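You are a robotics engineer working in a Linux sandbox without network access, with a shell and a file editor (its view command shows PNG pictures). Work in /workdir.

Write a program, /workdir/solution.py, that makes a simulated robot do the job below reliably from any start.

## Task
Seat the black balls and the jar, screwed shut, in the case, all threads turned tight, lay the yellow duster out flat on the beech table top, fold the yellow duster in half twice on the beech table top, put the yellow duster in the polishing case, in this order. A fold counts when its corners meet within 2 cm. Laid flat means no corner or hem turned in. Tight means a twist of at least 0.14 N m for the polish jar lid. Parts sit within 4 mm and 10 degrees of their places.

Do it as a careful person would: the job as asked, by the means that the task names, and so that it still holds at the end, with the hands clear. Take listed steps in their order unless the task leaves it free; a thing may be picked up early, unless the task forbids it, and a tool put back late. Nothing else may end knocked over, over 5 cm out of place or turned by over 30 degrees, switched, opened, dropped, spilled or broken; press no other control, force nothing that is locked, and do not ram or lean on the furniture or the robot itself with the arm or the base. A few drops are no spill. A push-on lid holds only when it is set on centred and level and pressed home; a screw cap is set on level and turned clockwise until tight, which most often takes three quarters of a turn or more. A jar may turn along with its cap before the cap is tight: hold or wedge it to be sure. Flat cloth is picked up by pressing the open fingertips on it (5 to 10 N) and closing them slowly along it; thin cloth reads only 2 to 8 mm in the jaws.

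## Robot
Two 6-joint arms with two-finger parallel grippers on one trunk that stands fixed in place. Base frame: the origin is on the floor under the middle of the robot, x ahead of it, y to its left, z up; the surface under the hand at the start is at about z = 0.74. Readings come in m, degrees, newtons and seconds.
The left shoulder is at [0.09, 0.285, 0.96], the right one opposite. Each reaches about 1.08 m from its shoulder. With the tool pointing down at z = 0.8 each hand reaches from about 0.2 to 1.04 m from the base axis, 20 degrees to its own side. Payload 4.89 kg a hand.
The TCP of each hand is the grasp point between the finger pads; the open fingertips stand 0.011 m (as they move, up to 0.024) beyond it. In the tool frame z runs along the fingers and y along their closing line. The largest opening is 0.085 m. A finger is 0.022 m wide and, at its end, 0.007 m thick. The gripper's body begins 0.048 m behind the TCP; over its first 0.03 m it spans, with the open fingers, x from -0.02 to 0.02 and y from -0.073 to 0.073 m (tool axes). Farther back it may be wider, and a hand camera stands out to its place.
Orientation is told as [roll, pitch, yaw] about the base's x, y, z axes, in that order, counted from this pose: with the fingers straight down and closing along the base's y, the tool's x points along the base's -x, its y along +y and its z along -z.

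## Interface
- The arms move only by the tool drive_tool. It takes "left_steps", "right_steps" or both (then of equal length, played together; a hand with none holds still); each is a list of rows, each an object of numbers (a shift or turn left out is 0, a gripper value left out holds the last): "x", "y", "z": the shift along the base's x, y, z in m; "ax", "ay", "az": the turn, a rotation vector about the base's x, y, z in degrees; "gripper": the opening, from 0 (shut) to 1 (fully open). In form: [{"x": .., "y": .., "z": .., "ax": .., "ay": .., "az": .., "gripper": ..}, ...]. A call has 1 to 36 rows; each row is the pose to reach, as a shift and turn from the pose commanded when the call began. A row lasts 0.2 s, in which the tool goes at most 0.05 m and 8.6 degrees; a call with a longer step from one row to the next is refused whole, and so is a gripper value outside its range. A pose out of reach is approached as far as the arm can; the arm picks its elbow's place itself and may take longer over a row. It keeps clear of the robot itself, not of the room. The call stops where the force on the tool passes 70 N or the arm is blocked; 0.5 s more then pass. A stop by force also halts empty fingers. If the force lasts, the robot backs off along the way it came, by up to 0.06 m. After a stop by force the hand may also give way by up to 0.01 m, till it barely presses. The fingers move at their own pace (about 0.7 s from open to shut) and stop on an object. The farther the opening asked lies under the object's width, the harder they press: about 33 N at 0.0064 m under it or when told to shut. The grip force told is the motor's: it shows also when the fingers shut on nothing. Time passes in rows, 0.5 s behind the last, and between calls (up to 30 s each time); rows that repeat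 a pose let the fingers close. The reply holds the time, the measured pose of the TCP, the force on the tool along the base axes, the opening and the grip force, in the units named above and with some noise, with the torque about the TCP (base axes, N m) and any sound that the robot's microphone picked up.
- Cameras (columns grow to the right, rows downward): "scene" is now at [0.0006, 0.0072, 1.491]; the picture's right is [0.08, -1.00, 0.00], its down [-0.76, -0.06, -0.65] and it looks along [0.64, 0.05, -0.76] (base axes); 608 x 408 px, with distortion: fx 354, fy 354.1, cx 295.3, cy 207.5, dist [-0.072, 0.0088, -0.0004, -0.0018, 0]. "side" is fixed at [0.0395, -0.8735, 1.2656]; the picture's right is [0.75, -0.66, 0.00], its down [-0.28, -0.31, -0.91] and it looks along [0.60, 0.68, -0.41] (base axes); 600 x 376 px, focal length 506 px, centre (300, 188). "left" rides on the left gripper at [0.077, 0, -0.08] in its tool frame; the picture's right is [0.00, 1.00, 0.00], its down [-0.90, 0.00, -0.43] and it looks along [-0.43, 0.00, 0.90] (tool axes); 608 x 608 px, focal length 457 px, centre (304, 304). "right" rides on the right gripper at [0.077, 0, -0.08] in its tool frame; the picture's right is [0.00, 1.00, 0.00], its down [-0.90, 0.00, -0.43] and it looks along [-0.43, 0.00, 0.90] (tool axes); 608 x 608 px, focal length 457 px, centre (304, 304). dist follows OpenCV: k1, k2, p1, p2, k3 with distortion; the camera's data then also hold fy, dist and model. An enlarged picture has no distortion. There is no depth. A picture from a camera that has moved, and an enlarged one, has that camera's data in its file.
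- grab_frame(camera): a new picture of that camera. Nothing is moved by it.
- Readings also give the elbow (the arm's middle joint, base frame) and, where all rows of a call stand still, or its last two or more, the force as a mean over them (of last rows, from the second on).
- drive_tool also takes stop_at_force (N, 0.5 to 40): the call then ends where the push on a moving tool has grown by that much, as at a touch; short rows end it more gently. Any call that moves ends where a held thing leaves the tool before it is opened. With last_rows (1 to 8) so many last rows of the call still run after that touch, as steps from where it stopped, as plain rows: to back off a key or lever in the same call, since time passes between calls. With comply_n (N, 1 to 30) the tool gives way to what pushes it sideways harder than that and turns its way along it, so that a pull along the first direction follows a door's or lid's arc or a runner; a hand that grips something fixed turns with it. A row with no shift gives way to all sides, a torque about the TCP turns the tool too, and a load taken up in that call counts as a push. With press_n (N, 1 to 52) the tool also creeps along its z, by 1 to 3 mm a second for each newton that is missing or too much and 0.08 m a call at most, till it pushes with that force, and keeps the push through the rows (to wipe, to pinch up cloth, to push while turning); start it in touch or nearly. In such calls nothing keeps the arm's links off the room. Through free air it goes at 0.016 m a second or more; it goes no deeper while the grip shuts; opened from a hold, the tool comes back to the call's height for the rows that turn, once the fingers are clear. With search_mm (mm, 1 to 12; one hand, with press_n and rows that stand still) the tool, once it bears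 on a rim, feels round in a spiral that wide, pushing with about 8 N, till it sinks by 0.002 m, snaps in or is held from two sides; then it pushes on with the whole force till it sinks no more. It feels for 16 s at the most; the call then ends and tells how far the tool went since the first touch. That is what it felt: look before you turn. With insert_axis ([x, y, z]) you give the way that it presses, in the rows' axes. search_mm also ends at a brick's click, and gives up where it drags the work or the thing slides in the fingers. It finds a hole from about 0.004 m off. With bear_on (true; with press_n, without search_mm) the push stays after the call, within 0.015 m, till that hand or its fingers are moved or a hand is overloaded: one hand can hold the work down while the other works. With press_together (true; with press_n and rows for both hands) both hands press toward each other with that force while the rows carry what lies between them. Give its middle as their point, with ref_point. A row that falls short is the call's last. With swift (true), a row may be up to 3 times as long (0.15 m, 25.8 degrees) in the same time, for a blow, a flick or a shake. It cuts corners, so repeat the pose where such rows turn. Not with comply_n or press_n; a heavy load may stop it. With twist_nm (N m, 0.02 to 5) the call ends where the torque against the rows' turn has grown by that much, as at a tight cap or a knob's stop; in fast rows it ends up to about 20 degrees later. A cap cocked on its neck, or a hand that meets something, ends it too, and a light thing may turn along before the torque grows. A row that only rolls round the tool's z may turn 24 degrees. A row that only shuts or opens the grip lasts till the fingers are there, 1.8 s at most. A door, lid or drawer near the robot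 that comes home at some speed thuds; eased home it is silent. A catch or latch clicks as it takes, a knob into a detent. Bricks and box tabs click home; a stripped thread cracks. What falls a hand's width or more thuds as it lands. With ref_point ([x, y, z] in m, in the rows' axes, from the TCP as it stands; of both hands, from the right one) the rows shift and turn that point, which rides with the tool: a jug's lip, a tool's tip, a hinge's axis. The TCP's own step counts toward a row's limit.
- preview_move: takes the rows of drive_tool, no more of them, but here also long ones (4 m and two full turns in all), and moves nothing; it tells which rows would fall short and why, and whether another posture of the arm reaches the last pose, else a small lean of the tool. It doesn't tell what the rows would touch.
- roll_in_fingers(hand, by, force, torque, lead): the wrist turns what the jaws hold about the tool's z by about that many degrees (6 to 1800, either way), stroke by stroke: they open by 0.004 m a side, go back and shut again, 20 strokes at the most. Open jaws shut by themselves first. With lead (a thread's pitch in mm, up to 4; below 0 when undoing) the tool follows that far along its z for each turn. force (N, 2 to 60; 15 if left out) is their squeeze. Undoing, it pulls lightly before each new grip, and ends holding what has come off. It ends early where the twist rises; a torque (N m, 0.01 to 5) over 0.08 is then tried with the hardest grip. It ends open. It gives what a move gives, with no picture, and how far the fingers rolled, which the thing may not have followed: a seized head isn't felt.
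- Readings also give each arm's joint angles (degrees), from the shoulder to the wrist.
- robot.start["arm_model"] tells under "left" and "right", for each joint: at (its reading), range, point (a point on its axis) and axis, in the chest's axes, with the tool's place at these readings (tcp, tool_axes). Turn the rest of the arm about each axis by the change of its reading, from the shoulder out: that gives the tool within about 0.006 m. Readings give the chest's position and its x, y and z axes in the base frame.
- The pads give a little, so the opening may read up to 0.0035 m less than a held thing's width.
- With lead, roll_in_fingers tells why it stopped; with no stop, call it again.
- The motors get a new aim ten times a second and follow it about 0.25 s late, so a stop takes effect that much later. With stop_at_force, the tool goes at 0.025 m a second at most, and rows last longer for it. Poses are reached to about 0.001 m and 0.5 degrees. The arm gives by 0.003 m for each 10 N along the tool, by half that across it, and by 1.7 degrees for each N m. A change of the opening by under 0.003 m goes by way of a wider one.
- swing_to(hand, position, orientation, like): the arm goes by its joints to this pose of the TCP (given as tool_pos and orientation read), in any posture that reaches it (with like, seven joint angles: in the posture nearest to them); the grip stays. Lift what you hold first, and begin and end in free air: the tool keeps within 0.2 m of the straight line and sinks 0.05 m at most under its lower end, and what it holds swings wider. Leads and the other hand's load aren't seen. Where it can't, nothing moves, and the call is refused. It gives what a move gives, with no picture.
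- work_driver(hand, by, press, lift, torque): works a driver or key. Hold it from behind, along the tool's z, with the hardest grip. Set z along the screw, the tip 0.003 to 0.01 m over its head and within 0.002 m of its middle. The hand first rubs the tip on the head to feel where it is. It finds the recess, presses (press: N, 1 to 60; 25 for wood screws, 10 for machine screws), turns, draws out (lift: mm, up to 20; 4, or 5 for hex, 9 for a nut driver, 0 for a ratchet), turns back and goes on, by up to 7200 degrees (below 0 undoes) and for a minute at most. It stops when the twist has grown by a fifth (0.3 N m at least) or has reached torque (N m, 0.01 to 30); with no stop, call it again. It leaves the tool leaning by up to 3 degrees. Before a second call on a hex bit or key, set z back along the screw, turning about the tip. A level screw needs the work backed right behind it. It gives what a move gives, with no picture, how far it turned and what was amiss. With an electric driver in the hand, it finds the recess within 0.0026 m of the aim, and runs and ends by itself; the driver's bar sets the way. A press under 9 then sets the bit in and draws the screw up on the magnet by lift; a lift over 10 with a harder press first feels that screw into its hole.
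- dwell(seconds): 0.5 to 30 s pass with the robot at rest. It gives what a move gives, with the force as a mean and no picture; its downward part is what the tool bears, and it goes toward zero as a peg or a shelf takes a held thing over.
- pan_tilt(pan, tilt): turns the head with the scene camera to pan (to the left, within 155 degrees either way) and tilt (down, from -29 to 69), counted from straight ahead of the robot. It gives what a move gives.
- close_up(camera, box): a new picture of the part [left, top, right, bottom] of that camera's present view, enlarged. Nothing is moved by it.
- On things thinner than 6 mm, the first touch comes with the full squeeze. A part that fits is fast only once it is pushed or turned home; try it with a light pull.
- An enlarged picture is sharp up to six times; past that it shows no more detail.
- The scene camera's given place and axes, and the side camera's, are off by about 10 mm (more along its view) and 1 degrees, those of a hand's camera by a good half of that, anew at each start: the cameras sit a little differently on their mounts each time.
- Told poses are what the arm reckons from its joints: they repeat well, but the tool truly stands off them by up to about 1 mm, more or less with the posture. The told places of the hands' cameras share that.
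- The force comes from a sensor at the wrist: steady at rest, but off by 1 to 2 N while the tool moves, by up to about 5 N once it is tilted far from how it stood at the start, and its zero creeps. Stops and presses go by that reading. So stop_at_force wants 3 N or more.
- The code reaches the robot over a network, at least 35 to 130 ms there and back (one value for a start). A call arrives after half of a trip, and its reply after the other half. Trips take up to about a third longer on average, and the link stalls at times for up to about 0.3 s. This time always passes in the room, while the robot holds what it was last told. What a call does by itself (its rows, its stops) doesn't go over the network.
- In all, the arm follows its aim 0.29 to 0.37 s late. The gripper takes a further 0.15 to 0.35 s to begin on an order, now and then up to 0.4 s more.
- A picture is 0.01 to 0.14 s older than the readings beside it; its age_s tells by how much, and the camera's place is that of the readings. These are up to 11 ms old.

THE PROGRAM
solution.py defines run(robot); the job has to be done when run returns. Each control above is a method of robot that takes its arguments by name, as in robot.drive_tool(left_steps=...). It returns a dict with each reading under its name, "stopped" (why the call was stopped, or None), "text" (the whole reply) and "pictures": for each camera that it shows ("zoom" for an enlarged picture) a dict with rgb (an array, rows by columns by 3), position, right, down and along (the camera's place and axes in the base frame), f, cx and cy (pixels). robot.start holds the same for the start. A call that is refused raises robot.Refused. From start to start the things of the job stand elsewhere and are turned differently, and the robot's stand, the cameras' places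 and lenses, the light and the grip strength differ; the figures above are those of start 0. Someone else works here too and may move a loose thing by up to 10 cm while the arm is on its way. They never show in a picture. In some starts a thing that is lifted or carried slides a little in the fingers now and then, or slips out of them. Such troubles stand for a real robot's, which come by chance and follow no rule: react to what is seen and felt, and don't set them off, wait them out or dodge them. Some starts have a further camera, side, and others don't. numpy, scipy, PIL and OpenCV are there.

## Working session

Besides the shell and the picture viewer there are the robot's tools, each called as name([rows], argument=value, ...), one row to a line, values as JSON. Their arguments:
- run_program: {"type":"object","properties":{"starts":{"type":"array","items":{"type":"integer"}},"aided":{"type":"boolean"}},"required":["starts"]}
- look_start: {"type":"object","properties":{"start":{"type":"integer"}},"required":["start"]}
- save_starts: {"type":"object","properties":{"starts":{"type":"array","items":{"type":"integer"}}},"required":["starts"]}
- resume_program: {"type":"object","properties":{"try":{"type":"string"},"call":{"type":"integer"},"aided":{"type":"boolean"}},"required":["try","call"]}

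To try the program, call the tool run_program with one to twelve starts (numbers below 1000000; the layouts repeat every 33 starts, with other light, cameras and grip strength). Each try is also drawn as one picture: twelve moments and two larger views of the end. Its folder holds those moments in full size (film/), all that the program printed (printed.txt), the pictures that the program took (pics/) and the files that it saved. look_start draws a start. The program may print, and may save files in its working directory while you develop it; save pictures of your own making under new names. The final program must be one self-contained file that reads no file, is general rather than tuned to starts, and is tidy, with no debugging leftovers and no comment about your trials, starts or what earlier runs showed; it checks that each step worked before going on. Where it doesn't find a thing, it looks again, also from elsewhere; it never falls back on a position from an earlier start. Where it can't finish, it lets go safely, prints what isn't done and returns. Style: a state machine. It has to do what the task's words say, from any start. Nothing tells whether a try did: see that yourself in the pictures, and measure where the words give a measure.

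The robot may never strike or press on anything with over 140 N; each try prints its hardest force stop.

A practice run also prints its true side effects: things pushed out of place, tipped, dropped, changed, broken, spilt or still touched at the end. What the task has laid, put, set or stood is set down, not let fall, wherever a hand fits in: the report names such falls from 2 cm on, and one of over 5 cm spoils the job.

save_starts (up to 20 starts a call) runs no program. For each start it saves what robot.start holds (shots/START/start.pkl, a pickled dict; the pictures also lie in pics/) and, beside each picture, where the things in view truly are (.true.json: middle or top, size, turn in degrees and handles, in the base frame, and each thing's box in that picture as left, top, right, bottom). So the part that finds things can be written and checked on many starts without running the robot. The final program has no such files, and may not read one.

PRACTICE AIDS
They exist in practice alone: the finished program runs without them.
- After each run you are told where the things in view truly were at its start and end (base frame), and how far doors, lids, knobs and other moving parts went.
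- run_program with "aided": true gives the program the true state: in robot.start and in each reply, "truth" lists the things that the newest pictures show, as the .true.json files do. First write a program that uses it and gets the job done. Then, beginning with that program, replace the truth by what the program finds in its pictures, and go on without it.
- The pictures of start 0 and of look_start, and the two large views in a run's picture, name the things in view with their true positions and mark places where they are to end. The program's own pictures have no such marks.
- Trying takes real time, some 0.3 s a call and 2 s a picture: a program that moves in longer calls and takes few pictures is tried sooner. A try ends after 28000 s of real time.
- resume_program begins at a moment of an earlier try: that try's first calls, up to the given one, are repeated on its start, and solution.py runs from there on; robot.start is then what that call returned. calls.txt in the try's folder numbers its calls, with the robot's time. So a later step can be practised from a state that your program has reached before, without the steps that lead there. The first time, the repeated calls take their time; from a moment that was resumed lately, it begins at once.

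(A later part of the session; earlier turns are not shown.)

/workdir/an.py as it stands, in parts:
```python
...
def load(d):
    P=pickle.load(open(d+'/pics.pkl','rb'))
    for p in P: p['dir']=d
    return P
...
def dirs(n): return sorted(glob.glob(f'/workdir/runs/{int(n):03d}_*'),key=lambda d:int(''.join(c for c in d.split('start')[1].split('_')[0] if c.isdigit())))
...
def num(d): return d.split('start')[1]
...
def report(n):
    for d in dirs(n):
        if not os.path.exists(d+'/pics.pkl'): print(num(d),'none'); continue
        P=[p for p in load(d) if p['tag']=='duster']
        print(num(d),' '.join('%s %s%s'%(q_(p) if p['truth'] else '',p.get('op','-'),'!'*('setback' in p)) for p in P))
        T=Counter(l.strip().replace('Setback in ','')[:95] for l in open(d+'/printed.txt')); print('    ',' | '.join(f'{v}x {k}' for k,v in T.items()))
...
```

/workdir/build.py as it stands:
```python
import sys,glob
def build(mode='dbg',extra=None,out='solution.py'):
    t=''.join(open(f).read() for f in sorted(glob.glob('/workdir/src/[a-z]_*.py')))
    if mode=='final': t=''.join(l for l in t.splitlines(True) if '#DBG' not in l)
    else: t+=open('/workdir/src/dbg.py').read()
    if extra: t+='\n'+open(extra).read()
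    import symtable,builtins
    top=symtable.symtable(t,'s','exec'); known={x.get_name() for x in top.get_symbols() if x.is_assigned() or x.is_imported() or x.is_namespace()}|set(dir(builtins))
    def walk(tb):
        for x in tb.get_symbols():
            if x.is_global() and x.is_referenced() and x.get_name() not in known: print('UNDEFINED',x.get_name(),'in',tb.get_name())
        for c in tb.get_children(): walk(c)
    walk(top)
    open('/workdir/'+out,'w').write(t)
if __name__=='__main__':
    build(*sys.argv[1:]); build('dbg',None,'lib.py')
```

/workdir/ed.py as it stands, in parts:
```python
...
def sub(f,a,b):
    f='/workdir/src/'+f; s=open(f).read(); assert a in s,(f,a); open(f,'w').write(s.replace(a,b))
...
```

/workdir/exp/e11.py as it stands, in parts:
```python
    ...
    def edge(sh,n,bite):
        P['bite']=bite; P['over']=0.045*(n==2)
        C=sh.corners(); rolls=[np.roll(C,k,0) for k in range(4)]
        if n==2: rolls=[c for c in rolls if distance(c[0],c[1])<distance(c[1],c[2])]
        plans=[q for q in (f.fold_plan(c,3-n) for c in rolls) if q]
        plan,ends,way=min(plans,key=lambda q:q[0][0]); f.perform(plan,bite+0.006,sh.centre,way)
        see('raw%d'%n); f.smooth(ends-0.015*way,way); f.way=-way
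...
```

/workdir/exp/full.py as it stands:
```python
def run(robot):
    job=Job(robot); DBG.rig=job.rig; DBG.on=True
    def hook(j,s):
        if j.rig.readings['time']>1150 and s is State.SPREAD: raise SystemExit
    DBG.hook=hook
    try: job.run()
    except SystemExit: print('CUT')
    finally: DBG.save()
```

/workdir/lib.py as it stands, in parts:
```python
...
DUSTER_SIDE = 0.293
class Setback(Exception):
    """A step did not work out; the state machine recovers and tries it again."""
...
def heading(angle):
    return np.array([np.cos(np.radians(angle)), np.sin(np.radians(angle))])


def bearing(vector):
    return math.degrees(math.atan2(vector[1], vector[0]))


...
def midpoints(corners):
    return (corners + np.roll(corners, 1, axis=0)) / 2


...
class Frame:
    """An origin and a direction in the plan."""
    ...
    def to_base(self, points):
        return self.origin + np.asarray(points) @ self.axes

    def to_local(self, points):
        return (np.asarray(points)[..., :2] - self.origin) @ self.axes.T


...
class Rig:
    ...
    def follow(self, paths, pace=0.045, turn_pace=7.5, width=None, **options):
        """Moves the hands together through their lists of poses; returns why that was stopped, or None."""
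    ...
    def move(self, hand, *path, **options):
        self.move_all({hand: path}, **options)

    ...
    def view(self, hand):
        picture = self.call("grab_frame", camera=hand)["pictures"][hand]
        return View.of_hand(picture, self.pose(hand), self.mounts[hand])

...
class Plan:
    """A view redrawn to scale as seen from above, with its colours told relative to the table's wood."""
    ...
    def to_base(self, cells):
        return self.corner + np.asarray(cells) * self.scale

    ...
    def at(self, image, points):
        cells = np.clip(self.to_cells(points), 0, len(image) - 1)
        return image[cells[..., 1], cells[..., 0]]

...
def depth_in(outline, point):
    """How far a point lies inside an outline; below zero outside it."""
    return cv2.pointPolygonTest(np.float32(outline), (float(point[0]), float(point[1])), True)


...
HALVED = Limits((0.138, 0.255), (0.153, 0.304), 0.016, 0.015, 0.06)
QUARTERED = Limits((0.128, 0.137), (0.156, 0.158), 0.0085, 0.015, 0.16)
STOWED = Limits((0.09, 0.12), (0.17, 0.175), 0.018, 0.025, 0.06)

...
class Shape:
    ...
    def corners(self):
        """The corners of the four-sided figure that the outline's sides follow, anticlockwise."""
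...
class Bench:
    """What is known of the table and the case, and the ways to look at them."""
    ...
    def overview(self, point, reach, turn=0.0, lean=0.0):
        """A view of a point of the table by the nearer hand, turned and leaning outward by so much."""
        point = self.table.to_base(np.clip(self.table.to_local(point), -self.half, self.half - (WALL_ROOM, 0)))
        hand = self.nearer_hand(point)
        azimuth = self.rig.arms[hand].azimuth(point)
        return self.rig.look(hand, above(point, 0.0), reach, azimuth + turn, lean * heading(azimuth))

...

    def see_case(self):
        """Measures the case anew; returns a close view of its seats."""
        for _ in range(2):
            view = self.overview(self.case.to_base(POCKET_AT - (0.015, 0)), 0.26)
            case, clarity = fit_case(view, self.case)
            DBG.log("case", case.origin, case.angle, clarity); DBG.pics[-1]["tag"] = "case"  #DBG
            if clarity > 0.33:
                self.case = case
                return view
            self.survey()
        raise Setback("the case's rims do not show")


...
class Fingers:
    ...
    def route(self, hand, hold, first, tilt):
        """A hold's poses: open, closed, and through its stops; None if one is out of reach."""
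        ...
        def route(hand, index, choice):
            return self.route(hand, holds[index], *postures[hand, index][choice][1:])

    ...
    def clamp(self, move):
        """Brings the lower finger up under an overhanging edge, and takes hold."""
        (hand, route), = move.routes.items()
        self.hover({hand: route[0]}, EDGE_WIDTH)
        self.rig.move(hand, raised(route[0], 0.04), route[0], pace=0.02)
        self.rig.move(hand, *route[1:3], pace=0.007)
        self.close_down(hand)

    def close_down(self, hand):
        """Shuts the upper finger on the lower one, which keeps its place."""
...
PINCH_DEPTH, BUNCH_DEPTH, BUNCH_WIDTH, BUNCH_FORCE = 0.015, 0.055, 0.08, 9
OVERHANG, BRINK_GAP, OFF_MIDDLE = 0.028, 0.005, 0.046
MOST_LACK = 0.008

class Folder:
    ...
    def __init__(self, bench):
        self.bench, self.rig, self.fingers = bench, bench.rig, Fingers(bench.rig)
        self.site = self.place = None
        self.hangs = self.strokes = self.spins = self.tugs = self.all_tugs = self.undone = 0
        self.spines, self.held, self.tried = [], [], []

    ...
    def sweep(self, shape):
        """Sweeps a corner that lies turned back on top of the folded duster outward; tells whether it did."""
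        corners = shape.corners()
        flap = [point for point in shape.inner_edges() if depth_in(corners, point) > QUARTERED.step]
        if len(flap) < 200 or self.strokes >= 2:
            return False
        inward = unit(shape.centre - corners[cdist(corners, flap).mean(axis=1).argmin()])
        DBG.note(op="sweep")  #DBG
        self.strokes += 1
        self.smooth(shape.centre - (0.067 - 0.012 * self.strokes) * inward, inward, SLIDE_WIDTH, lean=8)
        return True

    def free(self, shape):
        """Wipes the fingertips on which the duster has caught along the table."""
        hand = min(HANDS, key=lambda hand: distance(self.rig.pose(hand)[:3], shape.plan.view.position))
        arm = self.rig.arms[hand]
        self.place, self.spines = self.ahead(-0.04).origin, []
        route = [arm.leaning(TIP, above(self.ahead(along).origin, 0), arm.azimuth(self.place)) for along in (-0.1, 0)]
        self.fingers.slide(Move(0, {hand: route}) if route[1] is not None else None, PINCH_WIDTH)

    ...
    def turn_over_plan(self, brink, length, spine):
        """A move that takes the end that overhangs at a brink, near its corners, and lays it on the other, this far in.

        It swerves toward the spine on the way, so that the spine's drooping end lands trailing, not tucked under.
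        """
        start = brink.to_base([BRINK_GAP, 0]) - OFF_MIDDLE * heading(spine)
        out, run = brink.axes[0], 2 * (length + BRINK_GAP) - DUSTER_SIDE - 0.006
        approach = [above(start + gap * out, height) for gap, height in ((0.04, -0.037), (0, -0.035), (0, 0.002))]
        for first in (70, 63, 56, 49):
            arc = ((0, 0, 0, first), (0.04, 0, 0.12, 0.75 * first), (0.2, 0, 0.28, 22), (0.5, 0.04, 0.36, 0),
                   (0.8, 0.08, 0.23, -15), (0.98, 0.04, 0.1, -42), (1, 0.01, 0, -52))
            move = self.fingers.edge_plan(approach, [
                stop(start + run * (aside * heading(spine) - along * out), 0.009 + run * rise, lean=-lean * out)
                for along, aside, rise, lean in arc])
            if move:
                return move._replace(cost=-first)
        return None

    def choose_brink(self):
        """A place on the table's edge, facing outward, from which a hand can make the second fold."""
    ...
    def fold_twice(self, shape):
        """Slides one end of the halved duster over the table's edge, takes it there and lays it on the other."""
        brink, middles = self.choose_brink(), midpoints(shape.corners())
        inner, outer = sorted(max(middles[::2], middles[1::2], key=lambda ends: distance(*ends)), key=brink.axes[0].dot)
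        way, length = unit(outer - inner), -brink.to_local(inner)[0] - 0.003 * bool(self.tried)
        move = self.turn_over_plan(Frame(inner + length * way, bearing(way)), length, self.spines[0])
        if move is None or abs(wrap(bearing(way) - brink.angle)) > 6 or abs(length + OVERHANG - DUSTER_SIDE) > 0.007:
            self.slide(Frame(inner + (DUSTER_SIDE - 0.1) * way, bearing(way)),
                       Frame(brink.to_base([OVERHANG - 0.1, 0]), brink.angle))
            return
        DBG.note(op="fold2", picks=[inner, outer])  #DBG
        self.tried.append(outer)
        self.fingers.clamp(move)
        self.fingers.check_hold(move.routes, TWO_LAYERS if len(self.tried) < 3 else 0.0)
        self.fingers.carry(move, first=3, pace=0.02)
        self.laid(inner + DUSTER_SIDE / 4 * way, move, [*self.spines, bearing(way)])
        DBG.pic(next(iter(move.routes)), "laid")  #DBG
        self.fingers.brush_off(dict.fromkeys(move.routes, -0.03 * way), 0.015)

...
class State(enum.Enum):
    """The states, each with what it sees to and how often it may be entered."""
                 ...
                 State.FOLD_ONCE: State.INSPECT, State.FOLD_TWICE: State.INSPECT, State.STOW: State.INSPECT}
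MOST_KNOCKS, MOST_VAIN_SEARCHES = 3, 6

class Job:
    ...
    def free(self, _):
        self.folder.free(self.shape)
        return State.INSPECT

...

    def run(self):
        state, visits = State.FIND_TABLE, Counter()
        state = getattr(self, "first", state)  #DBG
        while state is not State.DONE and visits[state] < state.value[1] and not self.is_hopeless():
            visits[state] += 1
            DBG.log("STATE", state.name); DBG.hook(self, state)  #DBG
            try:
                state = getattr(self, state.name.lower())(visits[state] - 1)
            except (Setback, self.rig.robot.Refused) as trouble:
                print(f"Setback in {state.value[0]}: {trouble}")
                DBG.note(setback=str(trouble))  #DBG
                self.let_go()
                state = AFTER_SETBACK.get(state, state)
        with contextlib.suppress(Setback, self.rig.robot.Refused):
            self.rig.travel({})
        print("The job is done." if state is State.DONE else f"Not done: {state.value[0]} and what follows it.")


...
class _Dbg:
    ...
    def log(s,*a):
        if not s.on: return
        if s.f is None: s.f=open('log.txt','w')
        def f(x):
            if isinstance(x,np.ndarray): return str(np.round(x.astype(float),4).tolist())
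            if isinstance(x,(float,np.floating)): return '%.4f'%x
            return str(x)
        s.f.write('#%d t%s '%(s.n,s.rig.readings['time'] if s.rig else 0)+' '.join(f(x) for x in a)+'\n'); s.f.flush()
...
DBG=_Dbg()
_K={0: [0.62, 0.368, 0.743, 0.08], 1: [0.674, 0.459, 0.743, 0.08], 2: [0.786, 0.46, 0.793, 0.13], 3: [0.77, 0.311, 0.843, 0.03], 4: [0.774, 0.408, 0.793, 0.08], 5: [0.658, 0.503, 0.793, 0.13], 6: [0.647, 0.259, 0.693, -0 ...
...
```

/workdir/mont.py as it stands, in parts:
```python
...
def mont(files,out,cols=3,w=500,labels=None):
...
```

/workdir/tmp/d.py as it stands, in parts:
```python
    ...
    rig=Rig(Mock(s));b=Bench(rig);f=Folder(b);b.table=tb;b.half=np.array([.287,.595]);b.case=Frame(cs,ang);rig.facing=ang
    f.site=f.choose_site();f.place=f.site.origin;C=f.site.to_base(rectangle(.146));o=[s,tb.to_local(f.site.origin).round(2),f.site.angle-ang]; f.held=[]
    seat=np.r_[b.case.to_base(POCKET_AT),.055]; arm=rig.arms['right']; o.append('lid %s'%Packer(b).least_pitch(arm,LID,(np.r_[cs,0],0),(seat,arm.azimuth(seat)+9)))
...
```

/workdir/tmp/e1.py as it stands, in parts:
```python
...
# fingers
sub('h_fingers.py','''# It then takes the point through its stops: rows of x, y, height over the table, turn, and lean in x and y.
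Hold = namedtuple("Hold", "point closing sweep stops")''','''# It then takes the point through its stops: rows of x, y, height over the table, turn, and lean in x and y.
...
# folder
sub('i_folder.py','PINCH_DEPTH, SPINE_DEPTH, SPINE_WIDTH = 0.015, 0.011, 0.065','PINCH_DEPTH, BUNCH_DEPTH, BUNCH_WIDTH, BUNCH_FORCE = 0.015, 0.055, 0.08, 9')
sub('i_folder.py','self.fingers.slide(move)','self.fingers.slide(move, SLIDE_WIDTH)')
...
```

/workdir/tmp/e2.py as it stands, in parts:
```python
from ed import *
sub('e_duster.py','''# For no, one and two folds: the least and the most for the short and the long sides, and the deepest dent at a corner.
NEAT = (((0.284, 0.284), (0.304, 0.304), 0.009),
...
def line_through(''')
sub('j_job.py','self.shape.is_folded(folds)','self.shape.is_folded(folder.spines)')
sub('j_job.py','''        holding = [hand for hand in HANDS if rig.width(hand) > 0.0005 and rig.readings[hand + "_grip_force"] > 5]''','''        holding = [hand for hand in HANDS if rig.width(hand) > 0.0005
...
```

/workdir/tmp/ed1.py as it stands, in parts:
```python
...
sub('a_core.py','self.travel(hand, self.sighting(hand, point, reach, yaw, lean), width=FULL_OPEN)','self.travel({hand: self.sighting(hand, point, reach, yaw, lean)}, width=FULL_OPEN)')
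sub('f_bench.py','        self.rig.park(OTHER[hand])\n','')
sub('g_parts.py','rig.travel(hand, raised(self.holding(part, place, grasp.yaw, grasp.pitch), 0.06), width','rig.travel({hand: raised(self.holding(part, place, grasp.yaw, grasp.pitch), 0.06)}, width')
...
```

View /workdir/tmp/m.png

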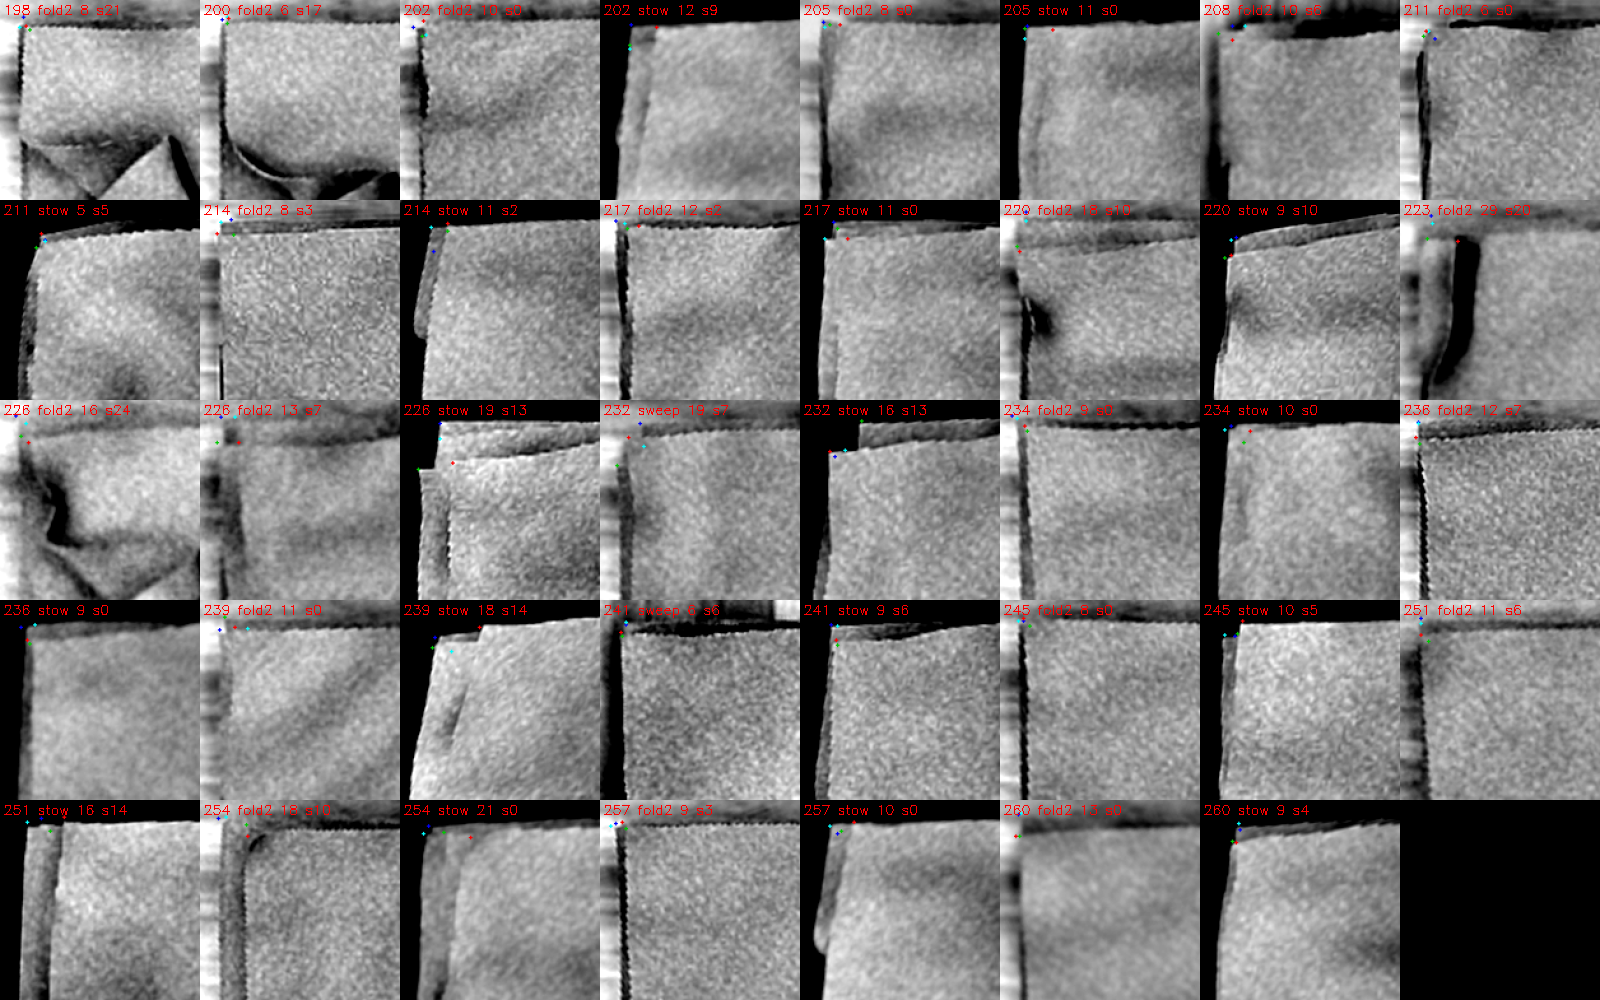

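```bash
cd /workdir && cat > tmp/e.py <<'E'
from ed import *
sub('f_bench.py','''    def see_case(self):''','''    def see_edge(self, brink):
        """A frame near the table's edge that faces outward, moved to where a close view shows that edge."""
        plan = Plan(self.overview(brink.to_base([-0.12, 0]), 0.5, lean=-12), brink.origin, 0.16, 0.001)
        strips = brink.to_base(np.mgrid[-0.02:0.0205:0.001, -0.11:0.11:0.005].T)
        wood = plan.at(plan.wood(), strips)
        spans = wood[wood[:, 0] & ~wood[:, -1]].sum(axis=1) / 1000
        if len(spans) < 8:
            raise Setback("the table's edge does not show")
        DBG.log("NOTE edge", brink.to_base([np.median(spans) - 0.02, 0]), len(spans), spans.std())  #DBG
        return Frame(brink.to_base([np.median(spans) - 0.02, 0]), brink.angle)

    def see_case(self):''')
sub('h_fingers.py','''        """Brings the lower finger up under an overhanging edge, and takes hold."""''','''        """Brings the lower finger up under an overhanging edge and takes hold; tells whether its way was free."""''')
sub('h_fingers.py','''        self.rig.move(hand, *route[1:3], pace=0.007)
        self.close_down(hand)
''','''        if self.rig.follow({hand: route[1:3]}, pace=0.005, stop_at_force=10):
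            self.rig.move(hand, route[0], pace=0.01)
            return False
        self.close_down(hand)
        return True
''')
sub('i_folder.py','OVERHANG, BRINK_GAP, OFF_MIDDLE = 0.028, 0.005, 0.046\nMOST_LACK = 0.008','OVERHANG, BRINK_GAP, OFF_MIDDLE = 0.025, 0.0025, 0.046\nMOST_LACK, FLAP_DEPTH = 0.008, 0.015')
sub('i_folder.py','depth_in(corners, point) > QUARTERED.step]','depth_in(corners, point) > FLAP_DEPTH]')
sub('i_folder.py','self.site = self.place = None','self.site = self.brink = self.place = None')
sub('i_folder.py','''        brink, middles = self.choose_brink(), midpoints(shape.corners())
''','''        self.brink = self.brink or self.bench.see_edge(self.choose_brink())
        brink, middles = self.brink, midpoints(shape.corners())
''')
sub('i_folder.py','-brink.to_local(inner)[0] - 0.003 * bool(self.tried)','-brink.to_local(inner)[0]')
sub('i_folder.py','''        self.fingers.clamp(move)
''','''        if not self.fingers.clamp(move):
            self.brink = Frame(brink.to_base([0.002, 0]), brink.angle)
            raise Setback("the lower finger met the table's edge")
''')
sub('i_folder.py','- DUSTER_SIDE - 0.006','- DUSTER_SIDE - 0.003')
sub('i_folder.py','(0.98, 0.04, 0.1, -42), (1, 0.01, 0, -52))','(0.98, 0.03, 0.1, -42), (1, 0, 0, -52))')
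sub('e_duster.py','(0.156, 0.158), 0.0085, 0.015, 0.16)','(0.156, 0.158), 0.0085, 0.009, 0.16)')
sub('e_duster.py','0.018, 0.025, 0.06)','0.018, 0.021, 0.06)')
sub('j_job.py','''MOST_KNOCKS,''','''TASKS = (State.BALLS, State.JAR, State.LID, State.SPREAD, State.FOLD_ONCE, State.FOLD_TWICE, State.STOW, State.CHECK)
MOST_KNOCKS,''')
sub('j_job.py','''    def run(self):
''','''    def report(self, state):
        if state is State.INSPECT:
            state = (State.SPREAD, State.FOLD_TWICE, State.STOW)[len(self.folder.spines)]
        left = [task.value[0] for task in list(State)[list(State).index(state):] if task in TASKS]
        print(f"Not done: {', '.join(left)}." if left else "The job is done.")

    def run(self):
''')
sub('j_job.py','''        print("The job is done." if state is State.DONE else f"Not done: {state.value[0]} and what follows it.")''','''        self.report(state)''')
E
python3 - < tmp/e.py && python3 build.py dbg exp/full.py && cat > tmp/i7.py <<'E'
from an import *
import lib
ims=[];lab=[];o=[]
for n in (58,67):
  for d in dirs(n):
    L=int(num(d))%33; k=lib._K[L]; T=Frame(k[2:],-45*(L==10)); A=load(d)
    for i,p in enumerate(A):
        if p.get('op')=='fold2':
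            inner,outer=p['picks']; ang=T.angle+90*round((bearing(outer-inner)-T.angle)/90); b=Bench(None); b.overview=lambda *a,**k:view(p)
            F=b.see_edge(Frame(outer-.022*heading(ang),ang)); o.append(round(float((F.origin-T.origin)@heading(ang)*1000),1))
            if n==67 and i+2<len(A) and A[i+1]['tag']=='laid': ims.append(view(A[i+1]).rgb[...,::-1]); lab.append(num(d)+' %d'%p['n'])
print(o); mont(ims,'tmp/m.png',4,380,lab)
E
python3 - < tmp/i7.py
```

```text
[599.7, 597.9, 598.6, 599.7, 600.0, 293.2, 600.3, 599.4, 600.2, 599.0, 599.2, 600.7, 601.4, 600.6, 600.5, 600.1, 601.2, 600.1, 600.1, 600.4, 292.6, 598.6, 598.4, 598.7, 600.6, 599.9, 599.9, 598.6, 601.2, 602.7, 600.5, 600.1]
```

View /workdir/tmp/m.png

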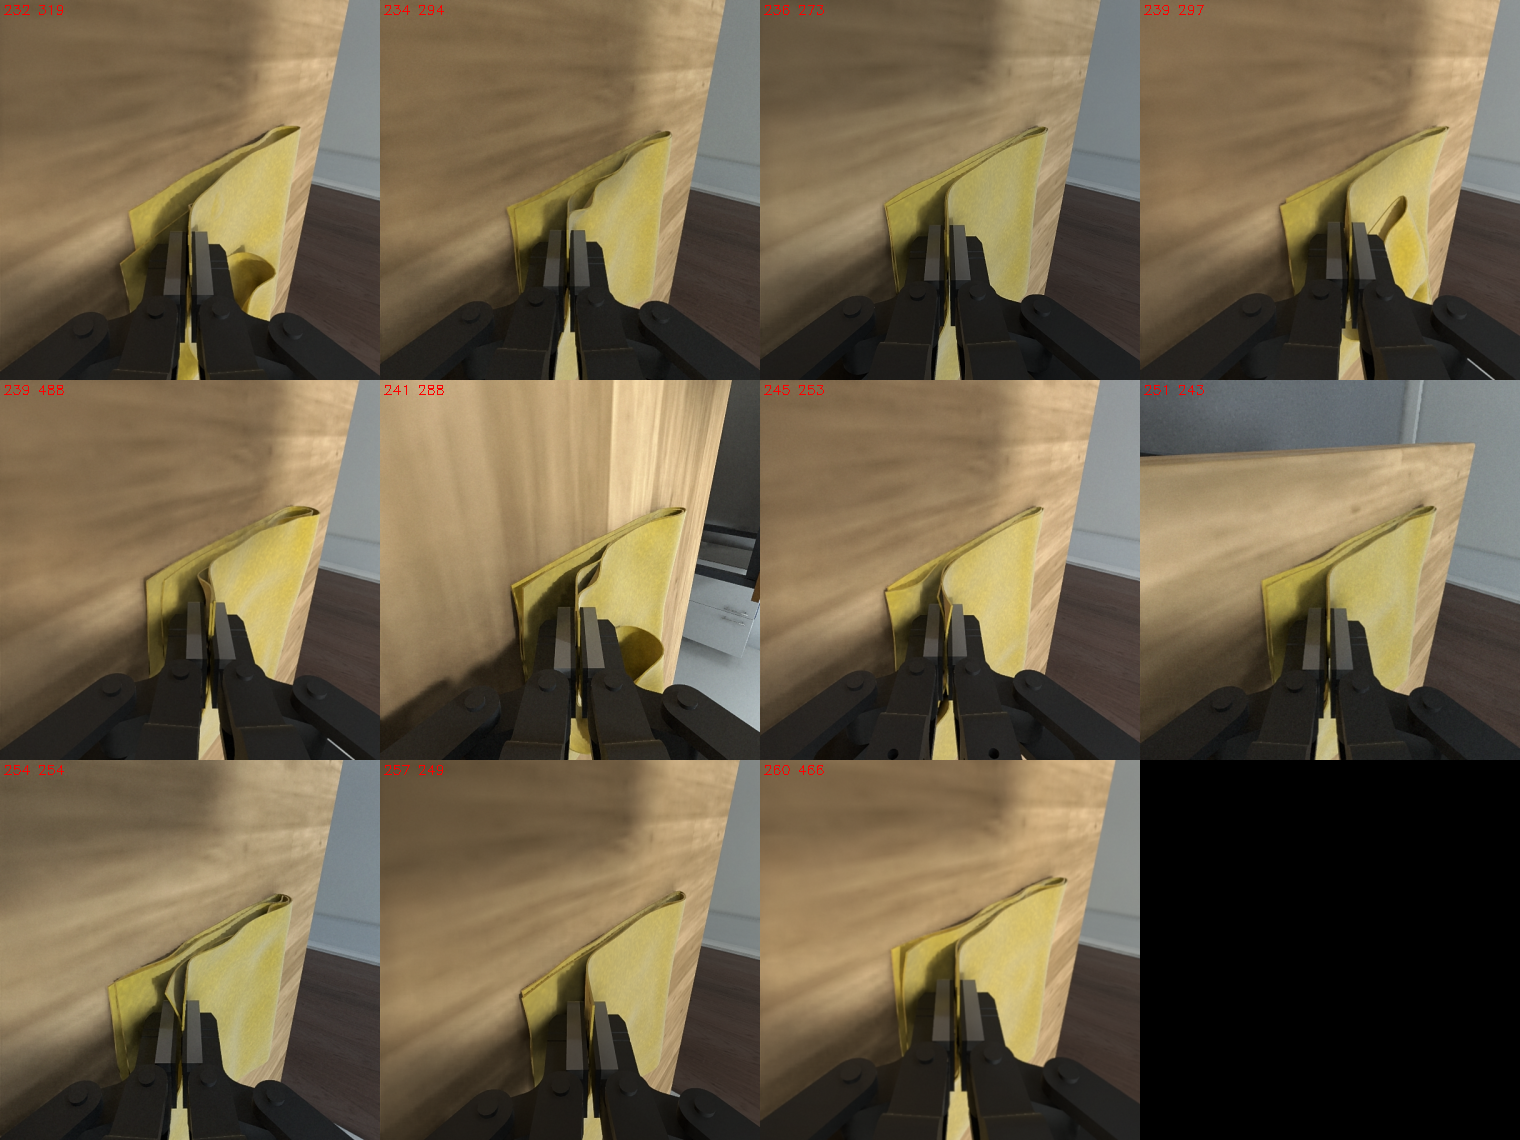

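```bash
cd /workdir && sed -i 's/>1150/>1700/' exp/full.py && sed -i 's/f.site=f.choose_site();/b.see_edge=lambda x:Frame(x.to_base([.005,0]),x.angle);f.site=f.choose_site();/' tmp/d.py && python3 build.py dbg exp/full.py && python3 - < tmp/d.py | cut -c100-; cp -r src old/src_0625
```

```text
(2s) N-(0s) pair:0.2 pair:1.4 single:0.1 fold1:0.4 [-0.1  0.6] ['left'] -70 slide:0.0 fold2:0.0 slide:0.0 stow:0.0
r:3.1 slide:0.0 single:0.7 fold1:2.2 [-0.18  0.6 ] ['left'] -63 slide:0.0 fold2:0.0 slide:0.0 stow:0.0
le:1.7 fold1:3.1 [-0.29  0.22] ['right'] -70 slide:0.0 fold2:0.0 slide:0.0 stow:0.0
)](1s) N-(0s) pair:0.1 pair:0.8 single:0.1 fold1:0.3 [-0.1  0.6] ['left'] -70 slide:0.0 fold2:0.0 slide:0.0 stow:0.0
0.2 pair:1.3 single:0.1 fold1:0.6 [-0.1  0.6] ['left'] -70 slide:0.0 fold2:0.0 slide:0.0 stow:0.0
0,0)](1s) N-(0s) pair:0.2 slide:0.0 single:0.4 fold1:1.4 [-0.1  0.6] ['left'] -70 slide:0.0 fold2:0.0 slide:0.0 stow:0.0
:1.3 slide:0.0 single:0.2 fold1:1.6 [-0.16  0.6 ] ['left'] -70 slide:0.0 fold2:0.0 slide:0.0 stow:0.0
(1s) N-(0s) pair:0.1 pair:1.2 single:0.0 fold1:0.3 [-0.1  0.6] ['left'] -70 slide:0.0 fold2:0.0 slide:0.0 stow:0.0
(2s) N-(0s) pair:0.2 slide:0.0 single:0.0 fold1:0.8 [-0.1  0.6] ['left'] -70 slide:0.0 fold2:0.0 slide:0.0 stow:0.0
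```

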